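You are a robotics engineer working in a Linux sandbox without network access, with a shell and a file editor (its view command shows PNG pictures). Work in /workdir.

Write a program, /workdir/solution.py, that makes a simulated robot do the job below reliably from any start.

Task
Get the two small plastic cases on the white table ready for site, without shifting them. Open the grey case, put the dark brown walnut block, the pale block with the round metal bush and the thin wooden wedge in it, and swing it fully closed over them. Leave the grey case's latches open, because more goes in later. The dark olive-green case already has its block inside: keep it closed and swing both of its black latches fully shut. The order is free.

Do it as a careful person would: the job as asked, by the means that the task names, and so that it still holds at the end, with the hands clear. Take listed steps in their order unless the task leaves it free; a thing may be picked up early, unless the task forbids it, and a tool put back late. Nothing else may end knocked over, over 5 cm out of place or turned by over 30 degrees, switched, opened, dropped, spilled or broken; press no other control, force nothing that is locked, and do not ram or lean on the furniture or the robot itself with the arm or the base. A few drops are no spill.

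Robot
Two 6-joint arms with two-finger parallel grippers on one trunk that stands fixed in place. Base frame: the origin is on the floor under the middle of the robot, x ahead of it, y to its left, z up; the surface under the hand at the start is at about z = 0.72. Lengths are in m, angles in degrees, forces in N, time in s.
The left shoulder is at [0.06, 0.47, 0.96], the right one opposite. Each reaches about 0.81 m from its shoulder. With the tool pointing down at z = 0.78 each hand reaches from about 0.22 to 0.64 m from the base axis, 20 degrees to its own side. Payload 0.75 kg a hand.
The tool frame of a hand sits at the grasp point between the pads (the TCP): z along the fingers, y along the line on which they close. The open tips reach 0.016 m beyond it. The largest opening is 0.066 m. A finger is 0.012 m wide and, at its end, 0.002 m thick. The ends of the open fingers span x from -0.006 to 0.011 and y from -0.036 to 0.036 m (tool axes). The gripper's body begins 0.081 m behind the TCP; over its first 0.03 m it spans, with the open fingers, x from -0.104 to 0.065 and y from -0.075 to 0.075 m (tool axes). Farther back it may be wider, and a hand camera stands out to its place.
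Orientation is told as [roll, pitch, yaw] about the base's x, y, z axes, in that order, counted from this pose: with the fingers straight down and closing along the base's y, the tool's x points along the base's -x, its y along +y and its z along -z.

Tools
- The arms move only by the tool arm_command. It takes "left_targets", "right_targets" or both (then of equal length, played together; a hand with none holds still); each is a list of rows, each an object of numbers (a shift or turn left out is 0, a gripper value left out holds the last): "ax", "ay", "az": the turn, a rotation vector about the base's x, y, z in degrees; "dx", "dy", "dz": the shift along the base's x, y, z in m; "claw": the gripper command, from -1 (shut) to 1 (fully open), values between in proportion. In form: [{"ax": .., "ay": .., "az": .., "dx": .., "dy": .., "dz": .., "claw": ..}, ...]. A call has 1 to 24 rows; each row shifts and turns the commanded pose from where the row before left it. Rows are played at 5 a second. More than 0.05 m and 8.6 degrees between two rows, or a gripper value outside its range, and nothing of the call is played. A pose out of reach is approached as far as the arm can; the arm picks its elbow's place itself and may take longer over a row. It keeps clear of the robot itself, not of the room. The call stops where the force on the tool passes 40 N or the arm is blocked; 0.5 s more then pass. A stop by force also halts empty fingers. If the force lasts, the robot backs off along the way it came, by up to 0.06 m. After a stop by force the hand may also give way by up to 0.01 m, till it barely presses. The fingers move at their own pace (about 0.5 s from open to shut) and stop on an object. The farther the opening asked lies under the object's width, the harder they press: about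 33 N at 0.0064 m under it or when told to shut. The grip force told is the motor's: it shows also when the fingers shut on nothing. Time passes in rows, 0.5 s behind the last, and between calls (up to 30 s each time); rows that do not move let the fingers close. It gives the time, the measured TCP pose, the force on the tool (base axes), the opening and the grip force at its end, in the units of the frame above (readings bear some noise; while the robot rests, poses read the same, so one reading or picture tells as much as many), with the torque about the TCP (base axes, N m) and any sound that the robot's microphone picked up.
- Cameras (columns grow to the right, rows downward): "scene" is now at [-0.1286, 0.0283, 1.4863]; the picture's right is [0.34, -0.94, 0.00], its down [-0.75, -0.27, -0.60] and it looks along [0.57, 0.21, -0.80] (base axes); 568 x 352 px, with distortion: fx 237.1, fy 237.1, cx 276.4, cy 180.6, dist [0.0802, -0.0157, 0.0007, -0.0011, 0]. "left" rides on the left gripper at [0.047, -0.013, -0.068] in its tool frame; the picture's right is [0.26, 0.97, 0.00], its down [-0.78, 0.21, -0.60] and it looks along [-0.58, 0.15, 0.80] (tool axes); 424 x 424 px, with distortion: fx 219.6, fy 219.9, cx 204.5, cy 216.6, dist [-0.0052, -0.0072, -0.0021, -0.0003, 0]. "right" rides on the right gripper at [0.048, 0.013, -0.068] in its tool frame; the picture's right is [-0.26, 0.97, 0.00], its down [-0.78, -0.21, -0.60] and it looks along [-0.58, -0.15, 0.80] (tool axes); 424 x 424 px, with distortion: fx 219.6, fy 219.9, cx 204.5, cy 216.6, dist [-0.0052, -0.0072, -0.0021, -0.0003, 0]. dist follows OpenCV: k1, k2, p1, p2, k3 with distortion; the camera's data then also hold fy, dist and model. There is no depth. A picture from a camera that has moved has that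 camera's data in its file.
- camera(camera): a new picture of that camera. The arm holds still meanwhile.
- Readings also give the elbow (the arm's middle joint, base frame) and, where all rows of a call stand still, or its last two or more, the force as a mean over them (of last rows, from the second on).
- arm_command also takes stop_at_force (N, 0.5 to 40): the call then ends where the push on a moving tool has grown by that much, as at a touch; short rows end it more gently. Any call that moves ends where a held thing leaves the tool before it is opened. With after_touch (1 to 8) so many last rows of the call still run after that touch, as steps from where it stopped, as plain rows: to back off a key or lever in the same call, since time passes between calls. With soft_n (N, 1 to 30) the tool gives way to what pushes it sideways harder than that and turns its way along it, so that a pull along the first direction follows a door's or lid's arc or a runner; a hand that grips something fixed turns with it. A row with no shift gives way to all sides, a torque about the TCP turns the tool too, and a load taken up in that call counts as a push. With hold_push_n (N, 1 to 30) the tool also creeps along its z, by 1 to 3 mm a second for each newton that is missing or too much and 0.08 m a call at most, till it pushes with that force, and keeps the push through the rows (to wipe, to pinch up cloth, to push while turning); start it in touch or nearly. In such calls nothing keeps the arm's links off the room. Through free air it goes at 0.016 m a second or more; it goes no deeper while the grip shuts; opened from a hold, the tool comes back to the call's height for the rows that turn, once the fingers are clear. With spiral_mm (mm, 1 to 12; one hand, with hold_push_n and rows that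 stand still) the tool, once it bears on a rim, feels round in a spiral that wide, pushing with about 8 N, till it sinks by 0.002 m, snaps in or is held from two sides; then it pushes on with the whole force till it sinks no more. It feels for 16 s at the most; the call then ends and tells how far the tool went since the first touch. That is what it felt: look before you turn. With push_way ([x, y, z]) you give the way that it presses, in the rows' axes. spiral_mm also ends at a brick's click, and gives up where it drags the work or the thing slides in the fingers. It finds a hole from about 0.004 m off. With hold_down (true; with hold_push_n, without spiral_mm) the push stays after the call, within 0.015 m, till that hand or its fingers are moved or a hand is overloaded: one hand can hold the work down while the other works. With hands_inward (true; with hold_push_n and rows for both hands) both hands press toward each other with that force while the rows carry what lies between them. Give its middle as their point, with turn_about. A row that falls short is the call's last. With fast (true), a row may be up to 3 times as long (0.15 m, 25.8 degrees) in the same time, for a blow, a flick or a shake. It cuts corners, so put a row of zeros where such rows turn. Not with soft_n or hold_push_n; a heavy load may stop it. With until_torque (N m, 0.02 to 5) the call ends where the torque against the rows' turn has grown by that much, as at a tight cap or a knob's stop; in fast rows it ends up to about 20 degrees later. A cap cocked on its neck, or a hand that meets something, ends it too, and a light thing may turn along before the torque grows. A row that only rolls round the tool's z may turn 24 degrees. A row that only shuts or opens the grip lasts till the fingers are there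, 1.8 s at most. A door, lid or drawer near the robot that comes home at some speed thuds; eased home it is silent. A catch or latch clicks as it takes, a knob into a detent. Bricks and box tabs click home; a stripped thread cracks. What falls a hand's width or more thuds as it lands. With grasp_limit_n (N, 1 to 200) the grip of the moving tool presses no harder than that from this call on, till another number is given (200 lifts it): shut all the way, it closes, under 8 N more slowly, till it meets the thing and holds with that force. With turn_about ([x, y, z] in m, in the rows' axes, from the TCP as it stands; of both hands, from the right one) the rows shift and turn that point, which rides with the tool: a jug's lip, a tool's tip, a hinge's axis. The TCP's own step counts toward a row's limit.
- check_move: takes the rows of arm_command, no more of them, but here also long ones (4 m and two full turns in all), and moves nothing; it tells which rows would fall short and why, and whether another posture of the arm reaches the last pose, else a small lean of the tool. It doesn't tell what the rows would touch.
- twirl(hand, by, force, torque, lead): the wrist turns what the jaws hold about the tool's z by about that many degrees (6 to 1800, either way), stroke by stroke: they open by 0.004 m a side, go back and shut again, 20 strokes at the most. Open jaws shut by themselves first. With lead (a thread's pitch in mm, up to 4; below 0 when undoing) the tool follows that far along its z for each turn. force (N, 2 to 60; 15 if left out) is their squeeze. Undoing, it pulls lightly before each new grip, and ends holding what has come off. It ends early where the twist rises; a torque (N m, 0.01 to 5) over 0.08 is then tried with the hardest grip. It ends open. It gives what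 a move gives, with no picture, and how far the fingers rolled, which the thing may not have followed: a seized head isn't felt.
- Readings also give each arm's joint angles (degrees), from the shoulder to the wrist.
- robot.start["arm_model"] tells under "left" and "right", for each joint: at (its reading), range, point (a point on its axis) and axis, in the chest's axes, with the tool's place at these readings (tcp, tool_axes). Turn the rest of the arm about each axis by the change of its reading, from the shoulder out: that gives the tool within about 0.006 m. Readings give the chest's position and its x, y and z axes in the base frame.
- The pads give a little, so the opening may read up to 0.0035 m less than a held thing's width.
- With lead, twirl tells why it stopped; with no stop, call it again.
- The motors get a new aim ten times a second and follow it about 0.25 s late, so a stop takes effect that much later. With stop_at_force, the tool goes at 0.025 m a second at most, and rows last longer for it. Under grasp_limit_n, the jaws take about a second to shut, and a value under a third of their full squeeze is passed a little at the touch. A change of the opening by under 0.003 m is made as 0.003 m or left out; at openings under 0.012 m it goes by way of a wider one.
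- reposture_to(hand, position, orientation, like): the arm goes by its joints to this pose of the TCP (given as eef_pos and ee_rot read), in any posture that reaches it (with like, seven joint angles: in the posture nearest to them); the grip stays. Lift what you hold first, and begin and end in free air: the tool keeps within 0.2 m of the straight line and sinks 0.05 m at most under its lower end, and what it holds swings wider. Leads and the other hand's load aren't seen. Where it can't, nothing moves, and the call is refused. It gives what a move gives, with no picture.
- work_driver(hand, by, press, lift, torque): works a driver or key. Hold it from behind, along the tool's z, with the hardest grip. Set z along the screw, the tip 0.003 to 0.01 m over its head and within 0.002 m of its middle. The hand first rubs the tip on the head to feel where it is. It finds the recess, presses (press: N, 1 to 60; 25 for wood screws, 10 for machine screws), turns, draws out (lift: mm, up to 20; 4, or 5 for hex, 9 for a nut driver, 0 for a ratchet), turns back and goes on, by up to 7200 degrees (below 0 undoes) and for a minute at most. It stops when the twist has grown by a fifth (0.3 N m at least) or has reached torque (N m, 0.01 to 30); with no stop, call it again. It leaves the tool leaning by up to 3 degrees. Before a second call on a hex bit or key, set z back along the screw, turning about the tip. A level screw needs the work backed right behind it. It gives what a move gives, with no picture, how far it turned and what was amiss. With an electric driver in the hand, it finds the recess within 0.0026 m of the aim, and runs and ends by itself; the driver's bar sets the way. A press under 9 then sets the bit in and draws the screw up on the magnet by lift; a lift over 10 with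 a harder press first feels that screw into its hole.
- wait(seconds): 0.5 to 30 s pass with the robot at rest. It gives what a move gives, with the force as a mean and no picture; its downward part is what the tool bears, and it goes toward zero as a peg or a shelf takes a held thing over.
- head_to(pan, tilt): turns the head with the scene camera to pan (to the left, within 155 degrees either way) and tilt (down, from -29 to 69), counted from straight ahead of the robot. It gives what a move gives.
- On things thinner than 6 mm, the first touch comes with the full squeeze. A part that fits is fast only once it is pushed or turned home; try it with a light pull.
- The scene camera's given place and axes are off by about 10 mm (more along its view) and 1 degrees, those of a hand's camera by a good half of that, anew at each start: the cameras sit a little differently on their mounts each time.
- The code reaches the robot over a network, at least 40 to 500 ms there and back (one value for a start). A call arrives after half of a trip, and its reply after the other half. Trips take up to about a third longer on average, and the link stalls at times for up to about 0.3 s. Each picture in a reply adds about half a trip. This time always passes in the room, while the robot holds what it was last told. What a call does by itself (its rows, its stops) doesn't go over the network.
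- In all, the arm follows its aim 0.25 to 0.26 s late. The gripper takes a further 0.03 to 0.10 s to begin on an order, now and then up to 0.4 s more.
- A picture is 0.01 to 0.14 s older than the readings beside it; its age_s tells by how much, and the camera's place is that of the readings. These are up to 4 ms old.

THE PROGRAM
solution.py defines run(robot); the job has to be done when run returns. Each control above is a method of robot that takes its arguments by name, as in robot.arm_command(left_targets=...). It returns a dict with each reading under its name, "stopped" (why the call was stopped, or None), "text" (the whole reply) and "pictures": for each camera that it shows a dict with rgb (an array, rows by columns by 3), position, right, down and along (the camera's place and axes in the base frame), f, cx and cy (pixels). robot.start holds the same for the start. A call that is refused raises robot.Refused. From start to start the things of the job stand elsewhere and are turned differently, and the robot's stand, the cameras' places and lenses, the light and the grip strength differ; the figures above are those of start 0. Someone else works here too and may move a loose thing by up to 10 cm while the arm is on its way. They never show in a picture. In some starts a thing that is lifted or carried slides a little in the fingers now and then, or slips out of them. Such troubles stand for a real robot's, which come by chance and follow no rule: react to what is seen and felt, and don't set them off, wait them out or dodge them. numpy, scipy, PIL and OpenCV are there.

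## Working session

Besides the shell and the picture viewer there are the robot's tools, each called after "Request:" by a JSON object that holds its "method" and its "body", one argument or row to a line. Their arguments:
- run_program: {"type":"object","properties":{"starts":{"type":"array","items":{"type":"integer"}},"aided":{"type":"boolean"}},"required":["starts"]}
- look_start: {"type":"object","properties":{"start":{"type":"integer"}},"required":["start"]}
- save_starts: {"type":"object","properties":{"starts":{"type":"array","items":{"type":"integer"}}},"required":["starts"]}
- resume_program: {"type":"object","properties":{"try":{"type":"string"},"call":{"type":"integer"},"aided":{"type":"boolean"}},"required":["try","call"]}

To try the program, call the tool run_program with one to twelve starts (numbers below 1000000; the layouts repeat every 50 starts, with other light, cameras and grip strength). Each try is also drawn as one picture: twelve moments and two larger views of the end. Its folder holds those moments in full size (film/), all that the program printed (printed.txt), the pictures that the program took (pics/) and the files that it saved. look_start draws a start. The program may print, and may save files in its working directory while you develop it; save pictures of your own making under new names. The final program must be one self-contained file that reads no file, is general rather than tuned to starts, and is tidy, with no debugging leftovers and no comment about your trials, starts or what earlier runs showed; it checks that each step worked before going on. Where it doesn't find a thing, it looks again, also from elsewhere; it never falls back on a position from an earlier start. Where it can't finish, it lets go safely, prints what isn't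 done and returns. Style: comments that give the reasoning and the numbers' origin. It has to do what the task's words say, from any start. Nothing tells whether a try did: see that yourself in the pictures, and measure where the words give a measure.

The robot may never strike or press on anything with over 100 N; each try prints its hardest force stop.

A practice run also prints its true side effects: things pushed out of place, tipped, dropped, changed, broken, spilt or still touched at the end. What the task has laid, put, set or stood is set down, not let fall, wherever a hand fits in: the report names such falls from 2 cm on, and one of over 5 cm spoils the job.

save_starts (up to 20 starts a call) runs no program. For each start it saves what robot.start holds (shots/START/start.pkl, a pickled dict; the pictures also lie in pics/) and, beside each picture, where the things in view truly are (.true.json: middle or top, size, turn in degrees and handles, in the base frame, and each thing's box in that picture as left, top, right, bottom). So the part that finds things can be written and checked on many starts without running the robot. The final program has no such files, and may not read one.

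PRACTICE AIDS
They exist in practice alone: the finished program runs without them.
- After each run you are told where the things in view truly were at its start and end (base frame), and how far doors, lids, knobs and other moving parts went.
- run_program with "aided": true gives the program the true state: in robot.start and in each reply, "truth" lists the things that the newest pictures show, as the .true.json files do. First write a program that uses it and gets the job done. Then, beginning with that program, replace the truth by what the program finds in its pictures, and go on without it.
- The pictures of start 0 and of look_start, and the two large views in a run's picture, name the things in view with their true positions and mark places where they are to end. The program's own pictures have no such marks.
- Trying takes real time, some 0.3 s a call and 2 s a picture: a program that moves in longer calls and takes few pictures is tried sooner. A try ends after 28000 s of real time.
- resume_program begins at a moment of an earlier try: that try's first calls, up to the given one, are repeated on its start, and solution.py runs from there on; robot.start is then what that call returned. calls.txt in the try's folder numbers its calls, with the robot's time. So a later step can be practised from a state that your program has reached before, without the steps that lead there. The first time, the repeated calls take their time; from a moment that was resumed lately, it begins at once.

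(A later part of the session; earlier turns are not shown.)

Request:
{"method": "run_program", "body": {
  "starts": [0,2,3,6,7,8,11,22],
  "aided": true
}}

```text
start 0: the program ran to its end; ended at 44 s after 36 calls; force stops 0; side effects: none; picture: runs/006_start0/film.png
truly, at the start (base frame, m): rough walnut block middle [0.409, 0.458, 0.74], turned -28.0 degrees; bushed block middle [0.309, 0.268, 0.741], turned 85.0 degrees; left latch middle [0.374, 0.03, 0.804], turned to 70.0 degrees (shut 0.0, open 70.0); right latch middle [0.374, -0.111, 0.804], turned to 70.0 degrees (shut 0.0, open 70.0); oak wedge middle [0.303, 0.121, 0.729], turned 101.0 degrees; left latch middle [0.364, 0.324, 0.765], turned to 70.0 degrees (shut 0.0, open 70.0); brass bush middle [0.308, 0.268, 0.765], slid to 0.0 (shut 0.0, open 0.016); pull jig case lid middle [0.537, 0.255, 0.815], turned to -0.0 degrees (shut 0.0, open 105.0); hinge jig case lid middle [0.548, -0.04, 0.854], turned to -0.0 degrees (shut 0.0, open 105.0); right latch middle [0.365, 0.183, 0.765], turned to 70.0 degrees (shut 0.0, open 70.0); pull jig case middle [0.519, 0.255, 0.757], turned -90.0 degrees; shop rag middle [0.468, 0.201, 0.721], its own corners [[0.613, 0.09, 0.721], [0.572, 0.345, 0.721], [0.332, 0.31, 0.721], [0.373, 0.054, 0.721]], 100% lying open; hinge jig case middle [0.529, -0.04, 0.776], turned -90.0 degrees; nut driver middle [0.335, 0.629, 0.853], turned 90.0 degrees; battery pack middle [0.712, 0.31, 0.758], turned 90.0 degrees
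truly, at the end (base frame, m): rough walnut block middle [0.409, 0.458, 0.74], turned -28.0 degrees; bushed block middle [0.309, 0.268, 0.741], turned 85.0 degrees; left latch middle [0.374, 0.03, 0.804], turned to 70.0 degrees (shut 0.0, open 70.0); right latch middle [0.374, -0.111, 0.804], turned to 70.0 degrees (shut 0.0, open 70.0); oak wedge middle [0.303, 0.121, 0.729], turned 101.0 degrees; left latch middle [0.364, 0.324, 0.765], turned to 70.0 degrees (shut 0.0, open 70.0); brass bush middle [0.308, 0.268, 0.765], slid to 0.0 (shut 0.0, open 0.016); nut driver middle [0.335, 0.629, 0.853], turned 90.0 degrees; right latch middle [0.365, 0.183, 0.765], turned to 70.0 degrees (shut 0.0, open 70.0); pull jig case lid middle [0.537, 0.255, 0.815], turned to -0.0 degrees (shut 0.0, open 105.0); pull jig case middle [0.519, 0.255, 0.757], turned -90.0 degrees; shop rag middle [0.468, 0.201, 0.721], its own corners [[0.613, 0.09, 0.721], [0.572, 0.345, 0.721], [0.332, 0.31, 0.721], [0.373, 0.054, 0.721]], 100% lying open; hinge jig case lid middle [0.548, -0.04, 0.854], turned to -0.0 degrees (shut 0.0, open 105.0); hinge jig case middle [0.529, -0.04, 0.776], turned -90.0 degrees
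truly, parts that move: left latch turns from 0 (shut) to 70 (open) degrees: 70 at the start, 70 to 70 on the way, 70 at the end; right latch turns from 0 (shut) to 70 (open) degrees: 70 at the start, 70 to 70 on the way, 70 at the end; left latch turns from 0 (shut) to 70 (open) degrees: 70 at the start, 70 to 70 on the way, 70 at the end; brass bush slides from 0 (shut) to 16 (open) mm: 0 at the start, 0 to 0 on the way, 0 at the end; pull jig case lid turns from 0 (shut) to 105 (open) degrees: -0 at the start, -0 to -0 on the way, -0 at the end; hinge jig case lid turns from 0 (shut) to 105 (open) degrees: -0 at the start, -0 to -0 on the way, -0 at the end; right latch turns from 0 (shut) to 70 (open) degrees: 70 at the start, 70 to 70 on the way, 70 at the end
right [ 0.3  -0.32  1.05] [ 2.3 -0.4  2.4] [ 30.  -7. 101.   3.  97.  10.] None
left [0.33 0.25 1.  ] [-1.   1.8  3. ] [36.  7. 93.  5. 93. 21.] None
left [0.44 0.25 0.96] [-3.5  0.5  0.7] [ 28.  34.  62.   6. 108.  14.] None
left [0.44 0.36 0.96] [-1.  -1.  -8.9] [ 19.  18.  88.  -5.  86. -30.] None
left [0.32 0.36 1.05] [ 4.6 -1.7 -1.3] [ 13.  -8. 103.  14.  95. -16.] None
left [0.27 0.28 0.93] [1.4 0.2 6.6] [ 48. -14. 131. -11.  55.  54.] None
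left [0.3  0.14 0.97] [0.6 3.3 0.6] [54. 19. 82. -0. 92. 68.] None
left [0.38 0.12 0.96] [-0.6  0.6  0.2] [ 46.  36.  56.   4. 103.  90.] None
left [0.33 0.12 1.04] [  3.8  -1.9 -13.8] [ 49.  26.  60.   6. 105.  31.] None
left [0.3  0.36 1.02] [-0.5 -2.1 -0.5] [ 22. -11. 110.   4.  90.  22.] None
right [ 0.33 -0.09  1.02] [-0.2 -1.6  2.6] [ 51.  29.  57.   8. 103.  38.] None
right [ 0.4  -0.12  0.97] [-1.8 -1.7  3.2] [ 42.  40.  48.   9. 108.  29.] None
right [ 0.42 -0.24  0.98] [ 0.   0.6 -7.7] [ 34.  24.  74.  -2.  95. -16.] None
right [ 0.32 -0.24  1.07] [2.5 0.7 0.4] [32.  1. 89. 16. 95.  4.] None
right [ 0.26 -0.12  0.95] [-2.7 -5.3  6.6] [ 66.   7. 103. -12.  66.  70.] None
right [ 0.28 -0.02  0.99] [-2.  -2.5  5.1] [63. 34. 52.  3. 99. 78.] None
right [0.34 0.   0.98] [-1.8 -0.1  4.3] [ 62.  35.  53.  -7.  85. 102.] None
right [ 0.3  -0.32  1.02] [2.6 1.5 0.3] [ 30.  -6. 106.   3.  91.  10.] None

start 2: the program ran to its end; ended at 56 s after 36 calls; force stops 0; side effects: none; picture: runs/006_start2/film.png
truly, at the start (base frame, m): rough walnut block middle [0.478, 0.398, 0.74], turned 163.0 degrees; bushed block middle [0.364, 0.227, 0.741], turned -95.0 degrees; left latch middle [0.424, -0.02, 0.804], turned to 70.0 degrees (shut 0.0, open 70.0); right latch middle [0.424, -0.161, 0.804], turned to 70.0 degrees (shut 0.0, open 70.0); oak wedge middle [0.356, 0.062, 0.729], turned -103.0 degrees; brass bush middle [0.363, 0.227, 0.766], slid to 0.0 (shut 0.0, open 0.016); left latch middle [0.414, 0.274, 0.765], turned to 69.7 degrees (shut 0.0, open 70.0); right latch middle [0.415, 0.133, 0.765], turned to 70.0 degrees (shut 0.0, open 70.0); pull jig case lid middle [0.588, 0.205, 0.815], turned to -0.0 degrees (shut 0.0, open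 105.0); hinge jig case lid middle [0.598, -0.09, 0.854], turned to -0.0 degrees (shut 0.0, open 105.0); shop rag middle [0.518, 0.151, 0.721], its own corners [[0.664, 0.04, 0.721], [0.622, 0.295, 0.721], [0.382, 0.26, 0.721], [0.423, 0.004, 0.721]], 100% lying open; pull jig case middle [0.569, 0.205, 0.757], turned -90.0 degrees; nut driver middle [0.385, 0.579, 0.853], turned 90.0 degrees; hinge jig case middle [0.579, -0.09, 0.776], turned -90.0 degrees
truly, at the end (base frame, m): rough walnut block middle [0.478, 0.398, 0.74], turned 163.0 degrees; bushed block middle [0.364, 0.227, 0.741], turned -95.0 degrees; left latch middle [0.424, -0.02, 0.804], turned to 70.0 degrees (shut 0.0, open 70.0); right latch middle [0.424, -0.161, 0.804], turned to 70.0 degrees (shut 0.0, open 70.0); oak wedge middle [0.356, 0.062, 0.729], turned -103.0 degrees; nut driver middle [0.385, 0.579, 0.853], turned 90.0 degrees; left latch middle [0.414, 0.274, 0.765], turned to 69.7 degrees (shut 0.0, open 70.0); brass bush middle [0.363, 0.227, 0.766], slid to 0.0 (shut 0.0, open 0.016); right latch middle [0.415, 0.133, 0.765], turned to 70.0 degrees (shut 0.0, open 70.0); pull jig case lid middle [0.588, 0.205, 0.815], turned to -0.0 degrees (shut 0.0, open 105.0); hinge jig case lid middle [0.598, -0.09, 0.854], turned to -0.0 degrees (shut 0.0, open 105.0); pull jig case middle [0.569, 0.205, 0.757], turned -90.0 degrees; shop rag middle [0.518, 0.151, 0.721], its own corners [[0.664, 0.04, 0.721], [0.622, 0.295, 0.721], [0.382, 0.26, 0.721], [0.423, 0.004, 0.721]], 100% lying open; tool tote middle [0.449, 0.711, 0.888], turned 90.0 degrees
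truly, parts that move: left latch turns from 0 (shut) to 70 (open) degrees: 70 at the start, 70 to 70 on the way, 70 at the end; right latch turns from 0 (shut) to 70 (open) degrees: 70 at the start, 70 to 70 on the way, 70 at the end; brass bush slides from 0 (shut) to 16 (open) mm: 0 at the start, 0 to 0 on the way, 0 at the end; left latch turns from 0 (shut) to 70 (open) degrees: 69.7 at the start, 69.7 to 69.7 on the way, 69.7 at the end; right latch turns from 0 (shut) to 70 (open) degrees: 70 at the start, 70 to 70 on the way, 70 at the end; pull jig case lid turns from 0 (shut) to 105 (open) degrees: -0 at the start, -0 to -0 on the way, -0 at the end; hinge jig case lid turns from 0 (shut) to 105 (open) degrees: -0 at the start, -0 to -0 on the way, -0 at the end
right [ 0.3  -0.32  1.05] [4.  1.1 0.7] [ 30.  -7. 100.   3.  97.  10.] None
left [0.33 0.25 1.  ] [-1.8  0.4  2.4] [36.  7. 93.  6. 93. 21.] None
left [0.44 0.25 0.96] [-2.5  0.6 -0.6] [ 27.  35.  61.   6. 108.  13.] None
left [0.44 0.36 0.96] [ 1.3 -1.9 -9.3] [ 19.  18.  88.  -5.  86. -30.] None
left [0.32 0.36 1.05] [ 3.6 -1.9 -0.6] [ 14.  -8. 103.  14.  95. -16.] None
left [0.27 0.28 0.93] [2.1 0.3 7.3] [ 48. -14. 131. -11.  55.  54.] None
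left [0.3  0.14 0.97] [1.4 2.2 2.3] [54. 20. 81. -0. 92. 68.] None
left [0.38 0.12 0.96] [-1.9  1.2  0.5] [ 46.  36.  57.   4. 102.  90.] None
left [0.33 0.12 1.04] [  3.4  -1.2 -16.3] [ 49.  27.  60.   6. 106.  31.] None
left [0.3  0.36 1.02] [ 1.4 -2.7 -1.9] [ 22. -10. 110.   4.  90.  21.] None
right [ 0.33 -0.09  1.02] [ 0.4 -2.9  0.6] [ 51.  29.  57.   8. 104.  37.] None
right [ 0.4  -0.12  0.97] [-3.3 -3.1  1. ] [ 42.  40.  49.   9. 107.  29.] None
right [ 0.42 -0.24  0.98] [ -1.    1.4 -10.2] [ 34.  24.  74.  -2.  95. -16.] None
right [ 0.32 -0.24  1.07] [ 3.8  0.2 -1.4] [32.  1. 89. 16. 95.  4.] None
right [ 0.26 -0.12  0.95] [-0.7 -3.1  6.2] [ 66.   7. 102. -12.  65.  70.] None
right [ 0.28 -0.02  0.99] [-2.  -0.7  1. ] [63. 35. 52.  3. 99. 78.] None
right [0.34 0.   0.98] [-0.3 -1.6  3.9] [ 62.  35.  53.  -7.  85. 101.] None
right [ 0.3  -0.32  1.02] [ 2.6 -0.3  1.2] [ 30.  -7. 106.   3.  91.  10.] None

start 3: the program ran to its end; ended at 48 s after 36 calls; force stops 0; side effects: none; picture: runs/006_start3/film.png
truly, at the start (base frame, m): rough walnut block middle [0.364, 0.378, 0.74], turned -171.0 degrees; bushed block middle [0.309, 0.255, 0.741], turned -98.0 degrees; left latch middle [0.374, -0.02, 0.804], turned to 70.0 degrees (shut 0.0, open 70.0); right latch middle [0.374, -0.161, 0.804], turned to 70.0 degrees (shut 0.0, open 70.0); oak wedge middle [0.3, 0.09, 0.729], turned 90.0 degrees; brass bush middle [0.308, 0.255, 0.765], slid to 0.0 (shut 0.0, open 0.016); left latch middle [0.363, 0.274, 0.765], turned to 69.8 degrees (shut 0.0, open 70.0); pull jig case lid middle [0.537, 0.205, 0.815], turned to -0.0 degrees (shut 0.0, open 105.0); right latch middle [0.364, 0.133, 0.765], turned to 70.0 degrees (shut 0.0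, open 70.0); hinge jig case lid middle [0.548, -0.09, 0.854], turned to -0.0 degrees (shut 0.0, open 105.0); pull jig case middle [0.519, 0.205, 0.757], turned -90.0 degrees; shop rag middle [0.468, 0.151, 0.721], its own corners [[0.614, 0.04, 0.721], [0.572, 0.295, 0.721], [0.332, 0.26, 0.721], [0.373, 0.004, 0.721]], 100% lying open; nut driver middle [0.335, 0.579, 0.853], turned 90.0 degrees; hinge jig case middle [0.529, -0.09, 0.776], turned -90.0 degrees
truly, at the end (base frame, m): rough walnut block middle [0.364, 0.378, 0.74], turned -171.0 degrees; bushed block middle [0.309, 0.255, 0.741], turned -98.0 degrees; left latch middle [0.374, -0.02, 0.804], turned to 70.0 degrees (shut 0.0, open 70.0); right latch middle [0.374, -0.161, 0.804], turned to 70.0 degrees (shut 0.0, open 70.0); oak wedge middle [0.3, 0.09, 0.729], turned 90.0 degrees; nut driver middle [0.335, 0.579, 0.853], turned 90.0 degrees; brass bush middle [0.308, 0.255, 0.765], slid to 0.0 (shut 0.0, open 0.016); left latch middle [0.363, 0.274, 0.765], turned to 69.8 degrees (shut 0.0, open 70.0); right latch middle [0.364, 0.133, 0.765], turned to 70.0 degrees (shut 0.0, open 70.0); pull jig case lid middle [0.537, 0.205, 0.815], turned to -0.0 degrees (shut 0.0, open 105.0); hinge jig case lid middle [0.548, -0.09, 0.854], turned to -0.0 degrees (shut 0.0, open 105.0); pull jig case middle [0.519, 0.205, 0.757], turned -90.0 degrees; shop rag middle [0.468, 0.151, 0.721], its own corners [[0.614, 0.04, 0.721], [0.572, 0.295, 0.721], [0.332, 0.26, 0.721], [0.373, 0.004, 0.721]], 100% lying open; screwdriver middle [0.325, 0.712, 0.74], turned 90.0 degrees; hinge jig case middle [0.529, -0.09, 0.776], turned -90.0 degrees; tool tote middle [0.399, 0.711, 0.888], turned 90.0 degrees
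truly, parts that move: left latch turns from 0 (shut) to 70 (open) degrees: 70 at the start, 70 to 70 on the way, 70 at the end; right latch turns from 0 (shut) to 70 (open) degrees: 70 at the start, 70 to 70 on the way, 70 at the end; brass bush slides from 0 (shut) to 16 (open) mm: 0 at the start, 0 to 0 on the way, 0 at the end; left latch turns from 0 (shut) to 70 (open) degrees: 69.8 at the start, 69.8 to 69.8 on the way, 69.8 at the end; pull jig case lid turns from 0 (shut) to 105 (open) degrees: -0 at the start, -0 to -0 on the way, -0 at the end; right latch turns from 0 (shut) to 70 (open) degrees: 70 at the start, 70 to 70 on the way, 70 at the end; hinge jig case lid turns from 0 (shut) to 105 (open) degrees: -0 at the start, -0 to -0 on the way, -0 at the end
right [ 0.3  -0.32  1.05] [1.2 2.8 3. ] [ 30.  -7. 100.   3.  97.  11.] None
left [0.33 0.25 1.  ] [-1.5  0.2  6.5] [36.  7. 93.  5. 93. 21.] None
left [0.44 0.25 0.96] [-3.8  1.   2.3] [ 28.  34.  62.   6. 108.  14.] None
left [0.44 0.36 0.96] [ 0.2 -0.9 -7.8] [ 19.  18.  88.  -5.  87. -30.] None
left [0.32 0.36 1.05] [ 3.2 -2.6 -0.5] [ 14.  -8. 103.  14.  95. -16.] None
left [0.27 0.28 0.93] [-1.   1.7  8.4] [ 48. -15. 131. -11.  55.  54.] None
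left [0.3  0.14 0.97] [0.2 4.7 1. ] [54. 19. 82. -0. 92. 68.] None
left [0.38 0.12 0.96] [-2.4  3.8  0.4] [ 46.  35.  58.   4. 102.  90.] None
left [0.33 0.12 1.04] [  3.1  -0.8 -14.9] [ 50.  26.  60.   6. 105.  31.] None
left [0.3  0.36 1.02] [-3.  -0.9 -0.2] [ 22. -11. 111.   4.  90.  22.] None
right [ 0.33 -0.09  1.02] [-1.5 -0.9  3.5] [ 52.  29.  56.   8. 104.  38.] None
right [ 0.4  -0.12  0.97] [-2.  -0.4  1.9] [ 42.  40.  48.   9. 108.  29.] None
right [ 0.42 -0.24  0.98] [ 1.3  0.7 -7.9] [ 34.  25.  74.  -2.  96. -16.] None
right [ 0.32 -0.24  1.07] [ 0.3 -0.3 -1.4] [32.  0. 90. 16. 95.  4.] None
right [ 0.26 -0.12  0.95] [-5.  -4.5  3.7] [ 66.   7. 103. -12.  65.  70.] None
right [ 0.28 -0.02  0.99] [-2.7 -2.   2.9] [63. 34. 53.  4. 99. 78.] None
right [0.34 0.   0.98] [-3.2 -0.3  4. ] [ 62.  35.  54.  -7.  84. 102.] None
right [ 0.3  -0.32  1.02] [4.9 3.5 1.5] [ 30.  -6. 105.   3.  91.  10.] None

start 6: the program ran to its end; ended at 45 s after 36 calls; force stops 0; side effects: none; picture: runs/006_start6/film.png
truly, at the start (base frame, m): rough walnut block middle [0.391, 0.404, 0.74], turned -11.0 degrees; bushed block middle [0.302, 0.244, 0.741], turned 71.0 degrees; left latch middle [0.374, -0.02, 0.804], turned to 70.0 degrees (shut 0.0, open 70.0); right latch middle [0.374, -0.161, 0.804], turned to 70.0 degrees (shut 0.0, open 70.0); oak wedge middle [0.299, 0.136, 0.729], turned -114.0 degrees; hinge jig case lid middle [0.548, -0.09, 0.854], turned to -0.0 degrees (shut 0.0, open 105.0); right latch middle [0.364, 0.133, 0.765], turned to 70.0 degrees (shut 0.0, open 70.0); hinge jig case middle [0.529, -0.09, 0.776], turned -90.0 degrees; brass bush middle [0.301, 0.244, 0.765], slid to 0.0 (shut 0.0, open 0.016); left latch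 middle [0.364, 0.274, 0.765], turned to 70.0 degrees (shut 0.0, open 70.0); pull jig case lid middle [0.537, 0.205, 0.815], turned to -0.0 degrees (shut 0.0, open 105.0); shop rag middle [0.468, 0.151, 0.721], its own corners [[0.614, 0.04, 0.721], [0.572, 0.295, 0.721], [0.332, 0.26, 0.721], [0.373, 0.004, 0.721]], 100% lying open; pull jig case middle [0.519, 0.205, 0.757], turned -90.0 degrees
truly, at the end (base frame, m): rough walnut block middle [0.391, 0.404, 0.74], turned -11.0 degrees; bushed block middle [0.302, 0.244, 0.741], turned 71.0 degrees; left latch middle [0.374, -0.02, 0.804], turned to 70.0 degrees (shut 0.0, open 70.0); right latch middle [0.374, -0.161, 0.804], turned to 70.0 degrees (shut 0.0, open 70.0); oak wedge middle [0.299, 0.136, 0.729], turned -114.0 degrees; nut driver middle [0.335, 0.579, 0.853], turned 90.0 degrees; left latch middle [0.364, 0.274, 0.765], turned to 70.0 degrees (shut 0.0, open 70.0); brass bush middle [0.301, 0.244, 0.765], slid to 0.0 (shut 0.0, open 0.016); nut driver middle [0.44, 0.579, 0.853], turned 90.0 degrees; right latch middle [0.364, 0.133, 0.765], turned to 70.0 degrees (shut 0.0, open 70.0); pull jig case lid middle [0.537, 0.205, 0.815], turned to -0.0 degrees (shut 0.0, open 105.0); hinge jig case lid middle [0.548, -0.09, 0.854], turned to -0.0 degrees (shut 0.0, open 105.0); pull jig case middle [0.519, 0.205, 0.757], turned -90.0 degrees; shop rag middle [0.468, 0.151, 0.721], its own corners [[0.614, 0.04, 0.721], [0.572, 0.295, 0.721], [0.332, 0.26, 0.721], [0.373, 0.004, 0.721]], 100% lying open; screwdriver middle [0.325, 0.712, 0.74], turned 90.0 degrees; tool tote middle [0.399, 0.711, 0.888], turned 90.0 degrees
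truly, parts that move: left latch turns from 0 (shut) to 70 (open) degrees: 70 at the start, 70 to 70 on the way, 70 at the end; right latch turns from 0 (shut) to 70 (open) degrees: 70 at the start, 70 to 70 on the way, 70 at the end; hinge jig case lid turns from 0 (shut) to 105 (open) degrees: -0 at the start, -0 to -0 on the way, -0 at the end; right latch turns from 0 (shut) to 70 (open) degrees: 70 at the start, 70 to 70 on the way, 70 at the end; brass bush slides from 0 (shut) to 16 (open) mm: 0 at the start, 0 to 0 on the way, 0 at the end; left latch turns from 0 (shut) to 70 (open) degrees: 70 at the start, 70 to 70 on the way, 70 at the end; pull jig case lid turns from 0 (shut) to 105 (open) degrees: -0 at the start, -0 to -0 on the way, -0 at the end
right [ 0.3  -0.32  1.05] [4.1 2.5 1.9] [ 30.  -7. 100.   3.  97.  10.] None
left [0.33 0.25 1.  ] [0.2 0.8 8.1] [36.  7. 92.  6. 94. 21.] None
left [0.44 0.25 0.96] [-3.1  1.2  0.6] [ 27.  35.  61.   6. 109.  13.] None
left [0.44 0.36 0.96] [-1.4 -0.5 -8.2] [ 19.  18.  88.  -5.  87. -30.] None
left [0.32 0.36 1.05] [ 3.  -1.5 -1.7] [ 13.  -8. 103.  14.  95. -16.] None
left [0.27 0.28 0.93] [0.4 1.6 8.1] [ 48. -15. 131. -11.  55.  53.] None
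left [0.3  0.14 0.97] [1.4 3.7 2.6] [53. 19. 82.  0. 92. 68.] None
left [0.38 0.12 0.96] [-1.6  3.5  1.2] [ 46.  35.  58.   4. 101.  90.] None
left [0.33 0.12 1.04] [  2.2   0.1 -14.8] [ 49.  26.  61.   7. 105.  31.] None
left [0.3  0.36 1.02] [2.1 0.2 0.8] [ 21. -10. 110.   4.  91.  21.] None
right [ 0.33 -0.09  1.02] [-1.2 -3.3  3.4] [ 51.  28.  57.   8. 103.  38.] None
right [ 0.4  -0.12  0.97] [-1.3 -1.1  2.8] [ 42.  40.  48.   9. 108.  29.] None
right [ 0.42 -0.24  0.98] [ 1.1 -0.1 -7.7] [ 33.  24.  74.  -2.  95. -16.] None
right [ 0.32 -0.24  1.07] [ 4.8 -0.1 -2.5] [32.  1. 89. 16. 95.  4.] None
right [ 0.26 -0.12  0.95] [-3.  -4.9  4.8] [ 66.   7. 103. -12.  65.  70.] None
right [ 0.28 -0.02  0.99] [-2.4 -1.7  3.2] [63. 35. 52.  3. 99. 78.] None
right [0.34 0.   0.98] [-2.1 -1.1  5.5] [ 62.  35.  53.  -7.  85. 101.] None
right [ 0.3  -0.32  1.02] [ 2.2  1.5 -0.2] [ 30.  -7. 106.   3.  91.  10.] None

start 7: the program ran to its end; ended at 46 s after 36 calls; force stops 0; side effects: none; picture: runs/006_start7/film.png
truly, at the start (base frame, m): rough walnut block middle [0.486, 0.345, 0.74], turned -95.0 degrees; bushed block middle [0.353, 0.266, 0.74], turned 3.0 degrees; left latch middle [0.424, -0.07, 0.804], turned to 70.0 degrees (shut 0.0, open 70.0); right latch middle [0.424, -0.21, 0.804], turned to 70.0 degrees (shut 0.0, open 70.0); oak wedge middle [0.35, 0.04, 0.729], turned 90.0 degrees; left latch middle [0.413, 0.224, 0.765], turned to 70.0 degrees (shut 0.0, open 70.0); right latch middle [0.414, 0.083, 0.765], turned to 70.0 degrees (shut 0.0, open 70.0); brass bush middle [0.353, 0.266, 0.765], slid to 0.0 (shut 0.0, open 0.016); pull jig case lid middle [0.587, 0.155, 0.815], turned to -0.0 degrees (shut 0.0, open 105.0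); hinge jig case lid middle [0.598, -0.14, 0.854], turned to -0.0 degrees (shut 0.0, open 105.0); shop rag middle [0.518, 0.101, 0.721], its own corners [[0.664, -0.01, 0.721], [0.622, 0.245, 0.721], [0.382, 0.21, 0.721], [0.423, -0.045, 0.721]], 100% lying open; pull jig case middle [0.569, 0.155, 0.757], turned -90.0 degrees; hinge jig case middle [0.579, -0.14, 0.776], turned -90.0 degrees; nut driver middle [0.385, 0.529, 0.853], turned 90.0 degrees
truly, at the end (base frame, m): rough walnut block middle [0.486, 0.345, 0.74], turned -95.0 degrees; bushed block middle [0.353, 0.266, 0.74], turned 3.0 degrees; left latch middle [0.424, -0.07, 0.804], turned to 70.0 degrees (shut 0.0, open 70.0); right latch middle [0.424, -0.21, 0.804], turned to 70.0 degrees (shut 0.0, open 70.0); oak wedge middle [0.35, 0.04, 0.729], turned 90.0 degrees; nut driver middle [0.385, 0.529, 0.853], turned 90.0 degrees; brass bush middle [0.353, 0.266, 0.765], slid to 0.0 (shut 0.0, open 0.016); left latch middle [0.413, 0.224, 0.765], turned to 70.0 degrees (shut 0.0, open 70.0); hinge jig case lid middle [0.598, -0.14, 0.854], turned to -0.0 degrees (shut 0.0, open 105.0); right latch middle [0.414, 0.083, 0.765], turned to 70.0 degrees (shut 0.0, open 70.0); tool tote middle [0.448, 0.662, 0.888], turned 90.0 degrees; screwdriver middle [0.438, 0.663, 0.74], turned 90.0 degrees; pull jig case lid middle [0.587, 0.155, 0.815], turned to -0.0 degrees (shut 0.0, open 105.0); screwdriver middle [0.47, 0.663, 0.74], turned 90.0 degrees; hinge jig case middle [0.579, -0.14, 0.776], turned -90.0 degrees; screwdriver middle [0.502, 0.663, 0.74], turned 90.0 degrees
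truly, parts that move: left latch turns from 0 (shut) to 70 (open) degrees: 70 at the start, 70 to 70 on the way, 70 at the end; right latch turns from 0 (shut) to 70 (open) degrees: 70 at the start, 70 to 70 on the way, 70 at the end; left latch turns from 0 (shut) to 70 (open) degrees: 70 at the start, 70 to 70 on the way, 70 at the end; right latch turns from 0 (shut) to 70 (open) degrees: 70 at the start, 70 to 70 on the way, 70 at the end; brass bush slides from 0 (shut) to 16 (open) mm: 0 at the start, 0 to 0 on the way, 0 at the end; pull jig case lid turns from 0 (shut) to 105 (open) degrees: -0 at the start, -0 to -0 on the way, -0 at the end; hinge jig case lid turns from 0 (shut) to 105 (open) degrees: -0 at the start, -0 to -0 on the way, -0 at the end
right [ 0.3  -0.32  1.05] [ 0.7  2.  -0.9] [ 31.  -8. 101.   2.  96.  11.] None
left [0.33 0.25 1.  ] [ 2.3 -2.1 -3.7] [36.  9. 92.  6. 93. 21.] None
left [0.44 0.25 0.96] [-1.1  0.3  3.9] [ 27.  35.  60.   6. 109.  13.] None
left [0.44 0.36 0.96] [-1.  -0.7 -5.7] [ 19.  18.  87.  -5.  87. -31.] None
left [0.32 0.36 1.05] [ 3.8 -0.7  2.6] [ 13.  -8. 102.  14.  96. -16.] None
left [0.27 0.28 0.93] [-1.6  1.4  9.9] [ 48. -15. 131. -11.  56.  53.] None
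left [0.3  0.14 0.97] [-0.9  2.3  6.4] [54. 19. 81. -0. 92. 68.] None
left [0.38 0.12 0.96] [-1.6  0.9  2.7] [ 46.  36.  57.   4. 102.  90.] None
left [0.33 0.12 1.04] [ 2.8 -2.  -9.5] [ 49.  26.  60.   6. 106.  31.] None
left [0.3  0.36 1.02] [-0.2 -1.6  2.8] [ 22. -11. 110.   4.  91.  21.] None
right [ 0.33 -0.09  1.02] [ 0.6 -3.3  1.5] [ 51.  29.  57.   7. 104.  37.] None
right [ 0.4  -0.12  0.97] [-2.9  0.2  3.5] [ 43.  40.  47.   9. 108.  30.] None
right [ 0.42 -0.24  0.98] [-1.9  0.9 -9.3] [ 34.  24.  75.  -2.  95. -16.] None
right [ 0.32 -0.24  1.07] [ 1.   2.8 -2.5] [33.  1. 90. 16. 95.  4.] None
right [ 0.26 -0.12  0.95] [-2.2 -5.   4.1] [ 66.   7. 102. -12.  66.  70.] None
right [ 0.28 -0.02  0.99] [-2.3 -3.5  0.9] [63. 34. 53.  3. 99. 77.] None
right [0.34 0.   0.98] [-2.6 -0.6  2.3] [ 62.  35.  53.  -7.  85. 101.] None
right [ 0.3  -0.32  1.02] [ 3.6  1.9 -0.4] [ 30.  -6. 106.   2.  91.  10.] None

start 8: the program ran to its end; ended at 44 s after 36 calls; force stops 0; side effects: none; picture: runs/006_start8/film.png
truly, at the start (base frame, m): rough walnut block middle [0.42, 0.353, 0.74], turned 180.0 degrees; bushed block middle [0.305, 0.25, 0.741], turned 90.0 degrees; left latch middle [0.374, -0.02, 0.804], turned to 70.0 degrees (shut 0.0, open 70.0); right latch middle [0.374, -0.16, 0.804], turned to 70.0 degrees (shut 0.0, open 70.0); oak wedge middle [0.301, -0.003, 0.729], turned 97.0 degrees; hinge jig case lid middle [0.548, -0.09, 0.854], turned to -0.0 degrees (shut 0.0, open 105.0); right latch middle [0.364, 0.133, 0.765], turned to 70.0 degrees (shut 0.0, open 70.0); hinge jig case middle [0.529, -0.09, 0.776], turned -90.0 degrees; brass bush middle [0.304, 0.25, 0.765], slid to 0.0 (shut 0.0, open 0.016); left latch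 middle [0.363, 0.274, 0.765], turned to 70.0 degrees (shut 0.0, open 70.0); pull jig case lid middle [0.537, 0.205, 0.815], turned to -0.0 degrees (shut 0.0, open 105.0); shop rag middle [0.468, 0.151, 0.721], its own corners [[0.613, 0.04, 0.721], [0.572, 0.295, 0.721], [0.332, 0.26, 0.721], [0.373, 0.005, 0.721]], 100% lying open; pull jig case middle [0.519, 0.205, 0.757], turned -90.0 degrees
truly, at the end (base frame, m): rough walnut block middle [0.42, 0.353, 0.74], turned 180.0 degrees; bushed block middle [0.305, 0.25, 0.741], turned 90.0 degrees; left latch middle [0.374, -0.02, 0.804], turned to 70.0 degrees (shut 0.0, open 70.0); right latch middle [0.374, -0.16, 0.804], turned to 70.0 degrees (shut 0.0, open 70.0); oak wedge middle [0.301, -0.003, 0.729], turned 97.0 degrees; nut driver middle [0.335, 0.579, 0.853], turned 90.0 degrees; left latch middle [0.363, 0.274, 0.765], turned to 70.0 degrees (shut 0.0, open 70.0); brass bush middle [0.304, 0.25, 0.765], slid to 0.0 (shut 0.0, open 0.016); nut driver middle [0.44, 0.579, 0.853], turned 90.0 degrees; right latch middle [0.364, 0.133, 0.765], turned to 70.0 degrees (shut 0.0, open 70.0); pull jig case lid middle [0.537, 0.205, 0.815], turned to -0.0 degrees (shut 0.0, open 105.0); hinge jig case lid middle [0.548, -0.09, 0.854], turned to -0.0 degrees (shut 0.0, open 105.0); pull jig case middle [0.519, 0.205, 0.757], turned -90.0 degrees; shop rag middle [0.468, 0.151, 0.721], its own corners [[0.613, 0.04, 0.721], [0.572, 0.295, 0.721], [0.332, 0.26, 0.721], [0.373, 0.005, 0.721]], 100% lying open; screwdriver middle [0.324, 0.713, 0.74], turned 90.0 degrees; tool tote middle [0.398, 0.712, 0.888], turned 90.0 degrees
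truly, parts that move: left latch turns from 0 (shut) to 70 (open) degrees: 70 at the start, 70 to 70 on the way, 70 at the end; right latch turns from 0 (shut) to 70 (open) degrees: 70 at the start, 70 to 70 on the way, 70 at the end; hinge jig case lid turns from 0 (shut) to 105 (open) degrees: -0 at the start, -0 to -0 on the way, -0 at the end; right latch turns from 0 (shut) to 70 (open) degrees: 70 at the start, 70 to 70 on the way, 70 at the end; brass bush slides from 0 (shut) to 16 (open) mm: 0 at the start, 0 to 0 on the way, 0 at the end; left latch turns from 0 (shut) to 70 (open) degrees: 70 at the start, 70 to 70 on the way, 70 at the end; pull jig case lid turns from 0 (shut) to 105 (open) degrees: -0 at the start, -0 to -0 on the way, -0 at the end
right [ 0.3  -0.32  1.05] [3.4 3.8 1.3] [ 31.  -7. 100.   2.  97.  11.] None
left [0.33 0.25 1.  ] [ 1.3 -1.6 -4.3] [36.  9. 92.  6. 93. 21.] None
left [0.44 0.25 0.96] [-2.4  1.4  3.1] [ 27.  35.  61.   6. 109.  13.] None
left [0.44 0.36 0.96] [-0.8 -0.7 -7.8] [ 19.  18.  87.  -5.  87. -30.] None
left [0.32 0.36 1.05] [ 3.4 -0.4  0.5] [ 13.  -8. 103.  14.  96. -16.] None
left [0.27 0.28 0.93] [-1.   1.7  9.7] [ 48. -15. 131. -11.  55.  53.] None
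left [0.3  0.14 0.97] [0.  3.1 3.9] [54. 19. 82.  0. 92. 68.] None
left [0.38 0.12 0.96] [-1.   1.1  3.8] [ 46.  36.  57.   4. 102.  90.] None
left [0.33 0.12 1.04] [  3.3  -1.4 -11.9] [ 49.  26.  60.   6. 106.  31.] None
left [0.3  0.36 1.02] [ 0.4 -1.1  0.9] [ 22. -11. 110.   4.  91.  21.] None
right [ 0.33 -0.09  1.02] [ 0.6 -1.2  3.5] [ 51.  29.  56.   7. 104.  38.] None
right [ 0.4  -0.12  0.97] [-0.4 -0.7  3.1] [ 42.  40.  47.   9. 108.  29.] None
right [ 0.42 -0.24  0.98] [ 0.3  1.8 -9.5] [ 34.  24.  74.  -2.  95. -16.] None
right [ 0.32 -0.24  1.07] [ 2.3  3.3 -2.1] [33.  1. 89. 16. 95.  4.] None
right [ 0.26 -0.12  0.95] [-1.2 -4.3  4.8] [ 66.   7. 102. -12.  66.  70.] None
right [ 0.28 -0.02  0.99] [-1.8 -0.7  3.4] [63. 35. 52.  3. 99. 78.] None
right [0.34 0.   0.98] [-1.9  0.8  4.5] [ 62.  36.  52.  -7.  85. 102.] None
right [ 0.3  -0.32  1.02] [2.7 3.4 0.7] [ 30.  -6. 106.   3.  91.  10.] None

start 11: the program ran to its end; ended at 49 s after 36 calls; force stops 0; side effects: none; picture: runs/006_start11/film.png
truly, at the start (base frame, m): rough walnut block middle [0.388, 0.403, 0.74], turned 32.0 degrees; bushed block middle [0.301, 0.197, 0.741], turned -119.0 degrees; left latch middle [0.374, -0.02, 0.804], turned to 70.0 degrees (shut 0.0, open 70.0); right latch middle [0.374, -0.16, 0.804], turned to 70.0 degrees (shut 0.0, open 70.0); oak wedge middle [0.3, 0.09, 0.729], turned 90.0 degrees; hinge jig case lid middle [0.548, -0.09, 0.854], turned to -0.0 degrees (shut 0.0, open 105.0); left latch middle [0.363, 0.274, 0.765], turned to 70.0 degrees (shut 0.0, open 70.0); brass bush middle [0.301, 0.197, 0.765], slid to 0.0 (shut 0.0, open 0.016); right latch middle [0.364, 0.133, 0.765], turned to 70.0 degrees (shut 0.0, open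 70.0); pull jig case lid middle [0.537, 0.205, 0.815], turned to -0.0 degrees (shut 0.0, open 105.0); hinge jig case middle [0.529, -0.09, 0.776], turned -90.0 degrees; pull jig case middle [0.519, 0.205, 0.757], turned -90.0 degrees; shop rag middle [0.468, 0.151, 0.721], its own corners [[0.613, 0.04, 0.721], [0.572, 0.295, 0.721], [0.332, 0.26, 0.721], [0.373, 0.005, 0.721]], 100% lying open; nut driver middle [0.335, 0.579, 0.853], turned 90.0 degrees
truly, at the end (base frame, m): rough walnut block middle [0.388, 0.403, 0.74], turned 32.0 degrees; bushed block middle [0.301, 0.197, 0.741], turned -119.0 degrees; left latch middle [0.374, -0.02, 0.804], turned to 70.0 degrees (shut 0.0, open 70.0); right latch middle [0.374, -0.16, 0.804], turned to 70.0 degrees (shut 0.0, open 70.0); oak wedge middle [0.3, 0.09, 0.729], turned 90.0 degrees; nut driver middle [0.335, 0.579, 0.853], turned 90.0 degrees; left latch middle [0.363, 0.274, 0.765], turned to 70.0 degrees (shut 0.0, open 70.0); nut driver middle [0.44, 0.579, 0.853], turned 90.0 degrees; brass bush middle [0.301, 0.197, 0.765], slid to 0.0 (shut 0.0, open 0.016); right latch middle [0.364, 0.133, 0.765], turned to 70.0 degrees (shut 0.0, open 70.0); pull jig case lid middle [0.537, 0.205, 0.815], turned to -0.0 degrees (shut 0.0, open 105.0); hinge jig case lid middle [0.548, -0.09, 0.854], turned to -0.0 degrees (shut 0.0, open 105.0); pull jig case middle [0.519, 0.205, 0.757], turned -90.0 degrees; shop rag middle [0.468, 0.151, 0.721], its own corners [[0.613, 0.04, 0.721], [0.572, 0.295, 0.721], [0.332, 0.26, 0.721], [0.373, 0.005, 0.721]], 100% lying open; screwdriver middle [0.324, 0.713, 0.74], turned 90.0 degrees; screwdriver middle [0.356, 0.713, 0.74], turned 90.0 degrees
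truly, parts that move: left latch turns from 0 (shut) to 70 (open) degrees: 70 at the start, 70 to 70 on the way, 70 at the end; right latch turns from 0 (shut) to 70 (open) degrees: 70 at the start, 70 to 70 on the way, 70 at the end; hinge jig case lid turns from 0 (shut) to 105 (open) degrees: -0 at the start, -0 to -0 on the way, -0 at the end; left latch turns from 0 (shut) to 70 (open) degrees: 70 at the start, 70 to 70 on the way, 70 at the end; brass bush slides from 0 (shut) to 16 (open) mm: 0 at the start, 0 to 0 on the way, 0 at the end; right latch turns from 0 (shut) to 70 (open) degrees: 70 at the start, 70 to 70 on the way, 70 at the end; pull jig case lid turns from 0 (shut) to 105 (open) degrees: -0 at the start, -0 to -0 on the way, -0 at the end
right [ 0.3  -0.32  1.05] [2.7 4.4 1.6] [ 31.  -7. 100.   3.  97.  11.] None
left [0.33 0.25 1.  ] [ 0.1 -1.2  6.4] [36.  7. 92.  6. 93. 21.] None
left [0.44 0.25 0.96] [-2.2  1.   2.4] [ 27.  35.  61.   6. 109.  14.] None
left [0.44 0.36 0.96] [-0.9 -0.6 -8.1] [ 19.  18.  88.  -5.  87. -31.] None
left [0.32 0.36 1.05] [ 4.7 -1.  -1.7] [ 13.  -8. 103.  14.  95. -16.] None
left [0.27 0.28 0.93] [0.3 0.6 6.1] [ 48. -15. 131. -11.  55.  53.] None
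left [0.3  0.14 0.97] [0.7 2.9 2.5] [54. 19. 82. -0. 92. 68.] None
left [0.38 0.12 0.96] [-1.9  0.3  0.7] [ 46.  36.  57.   4. 102.  90.] None
left [0.33 0.12 1.04] [  3.4  -2.  -13. ] [ 50.  26.  60.   6. 105.  31.] None
left [0.3  0.36 1.02] [-1.  -1.2 -0.3] [ 22. -11. 110.   4.  90.  22.] None
right [ 0.33 -0.09  1.02] [ 1.3 -2.3  4.5] [ 51.  29.  56.   8. 104.  38.] None
right [ 0.4  -0.12  0.97] [-1.8 -1.   3.9] [ 42.  40.  48.   9. 108.  29.] None
right [ 0.42 -0.24  0.98] [-1.1  1.9 -8.3] [ 34.  24.  74.  -2.  95. -16.] None
right [ 0.32 -0.24  1.07] [ 3.7  2.7 -1.6] [32.  1. 89. 16. 96.  4.] None
right [ 0.26 -0.12  0.95] [-0.9 -3.8  6.9] [ 66.   7. 102. -12.  66.  70.] None
right [ 0.28 -0.02  0.99] [-1.3  0.2  4.5] [63. 35. 51.  3. 99. 78.] None
right [0.34 0.   0.98] [-1.1  0.7  6.1] [ 62.  35.  52.  -7.  85. 101.] None
right [ 0.3  -0.32  1.02] [2.1 2.6 1.4] [ 30.  -7. 106.   3.  91.  10.] None

start 22: the program ran to its end; ended at 56 s after 36 calls; force stops 0; side effects: none; picture: runs/006_start22/film.png
truly, at the start (base frame, m): rough walnut block middle [0.419, 0.353, 0.74], turned -129.0 degrees; bushed block middle [0.351, 0.193, 0.741], turned 114.0 degrees; left latch middle [0.424, -0.07, 0.804], turned to 70.0 degrees (shut 0.0, open 70.0); right latch middle [0.424, -0.211, 0.804], turned to 70.0 degrees (shut 0.0, open 70.0); oak wedge middle [0.35, 0.04, 0.729], turned 90.0 degrees; brass bush middle [0.35, 0.192, 0.765], slid to 0.0 (shut 0.0, open 0.016); hinge jig case lid middle [0.598, -0.14, 0.854], turned to -0.0 degrees (shut 0.0, open 105.0); right latch middle [0.414, 0.083, 0.765], turned to 70.0 degrees (shut 0.0, open 70.0); left latch middle [0.413, 0.224, 0.765], turned to 70.0 degrees (shut 0.0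, open 70.0); hinge jig case middle [0.579, -0.14, 0.776], turned -90.0 degrees; pull jig case lid middle [0.587, 0.155, 0.815], turned to -0.0 degrees (shut 0.0, open 105.0); shop rag middle [0.518, 0.101, 0.721], its own corners [[0.664, -0.01, 0.721], [0.622, 0.245, 0.721], [0.382, 0.21, 0.721], [0.423, -0.046, 0.721]], 100% lying open
truly, at the end (base frame, m): rough walnut block middle [0.419, 0.353, 0.74], turned -129.0 degrees; bushed block middle [0.351, 0.193, 0.741], turned 114.0 degrees; left latch middle [0.424, -0.07, 0.804], turned to 70.0 degrees (shut 0.0, open 70.0); right latch middle [0.424, -0.211, 0.804], turned to 70.0 degrees (shut 0.0, open 70.0); oak wedge middle [0.35, 0.04, 0.729], turned 90.0 degrees; nut driver middle [0.385, 0.529, 0.853], turned 90.0 degrees; brass bush middle [0.35, 0.192, 0.765], slid to 0.0 (shut 0.0, open 0.016); left latch middle [0.413, 0.224, 0.765], turned to 70.0 degrees (shut 0.0, open 70.0); hinge jig case lid middle [0.598, -0.14, 0.854], turned to -0.0 degrees (shut 0.0, open 105.0); tool tote middle [0.449, 0.661, 0.888], turned 90.0 degrees; right latch middle [0.414, 0.083, 0.765], turned to 70.0 degrees (shut 0.0, open 70.0); pull jig case lid middle [0.587, 0.155, 0.815], turned to -0.0 degrees (shut 0.0, open 105.0); hinge jig case middle [0.579, -0.14, 0.776], turned -90.0 degrees; screwdriver middle [0.503, 0.662, 0.74], turned 90.0 degrees; pull jig case middle [0.569, 0.155, 0.757], turned -90.0 degrees
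truly, parts that move: left latch turns from 0 (shut) to 70 (open) degrees: 70 at the start, 70 to 70 on the way, 70 at the end; right latch turns from 0 (shut) to 70 (open) degrees: 70 at the start, 70 to 70 on the way, 70 at the end; brass bush slides from 0 (shut) to 16 (open) mm: 0 at the start, 0 to 0 on the way, 0 at the end; hinge jig case lid turns from 0 (shut) to 105 (open) degrees: -0 at the start, -0 to -0 on the way, -0 at the end; right latch turns from 0 (shut) to 70 (open) degrees: 70 at the start, 70 to 70 on the way, 70 at the end; left latch turns from 0 (shut) to 70 (open) degrees: 70 at the start, 70 to 70 on the way, 70 at the end; pull jig case lid turns from 0 (shut) to 105 (open) degrees: -0 at the start, -0 to -0 on the way, -0 at the end
right [ 0.3  -0.32  1.05] [2.9 4.7 1. ] [ 31.  -7. 100.   3.  97.  11.] None
left [0.33 0.25 1.  ] [-1.6 -1.6  7.3] [36.  8. 92.  6. 94. 21.] None
left [0.44 0.25 0.96] [-3.4  1.7  2.6] [ 27.  35.  61.   6. 109.  14.] None
left [0.44 0.36 0.96] [-1.1 -0.8 -7.5] [ 19.  18.  88.  -5.  87. -30.] None
left [0.32 0.36 1.05] [2.4 1.6 3.2] [ 13.  -8. 103.  14.  96. -16.] None
left [0.27 0.28 0.93] [-1.1  2.8  7.8] [ 48. -15. 132. -10.  55.  53.] None
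left [0.3  0.14 0.97] [-2.6  5.8  2.6] [54. 18. 83.  0. 91. 68.] None
left [0.38 0.12 0.96] [-3.3  3.1  1.2] [ 46.  35.  58.   4. 101.  90.] None
left [0.33 0.12 1.04] [  2.3  -0.6 -11.9] [ 49.  26.  60.   7. 106.  31.] None
left [0.3  0.36 1.02] [ 1.  -0.4  1.6] [ 21. -11. 110.   5.  91.  21.] None
right [ 0.33 -0.09  1.02] [-1.6 -0.8  2.1] [ 51.  29.  57.   8. 103.  38.] None
right [ 0.4  -0.12  0.97] [-3.4  0.   0.9] [ 43.  40.  48.   9. 107.  29.] None
right [ 0.42 -0.24  0.98] [ -1.6   1.1 -11.2] [ 34.  24.  75.  -2.  95. -16.] None
right [ 0.32 -0.24  1.07] [ 3.4  2.4 -3.1] [32.  1. 89. 16. 95.  4.] None
right [ 0.26 -0.12  0.95] [-1.9 -2.8  2.3] [ 66.   7. 102. -12.  65.  70.] None
right [ 0.28 -0.02  0.99] [-2.3 -1.5  0.8] [63. 34. 53.  3. 99. 78.] None
right [0.34 0.   0.98] [-2.4 -1.   4.4] [ 62.  35.  53.  -7.  85. 102.] None
right [ 0.3  -0.32  1.02] [ 2.6  1.4 -2. ] [ 30.  -6. 106.   2.  91.  10.] None
```

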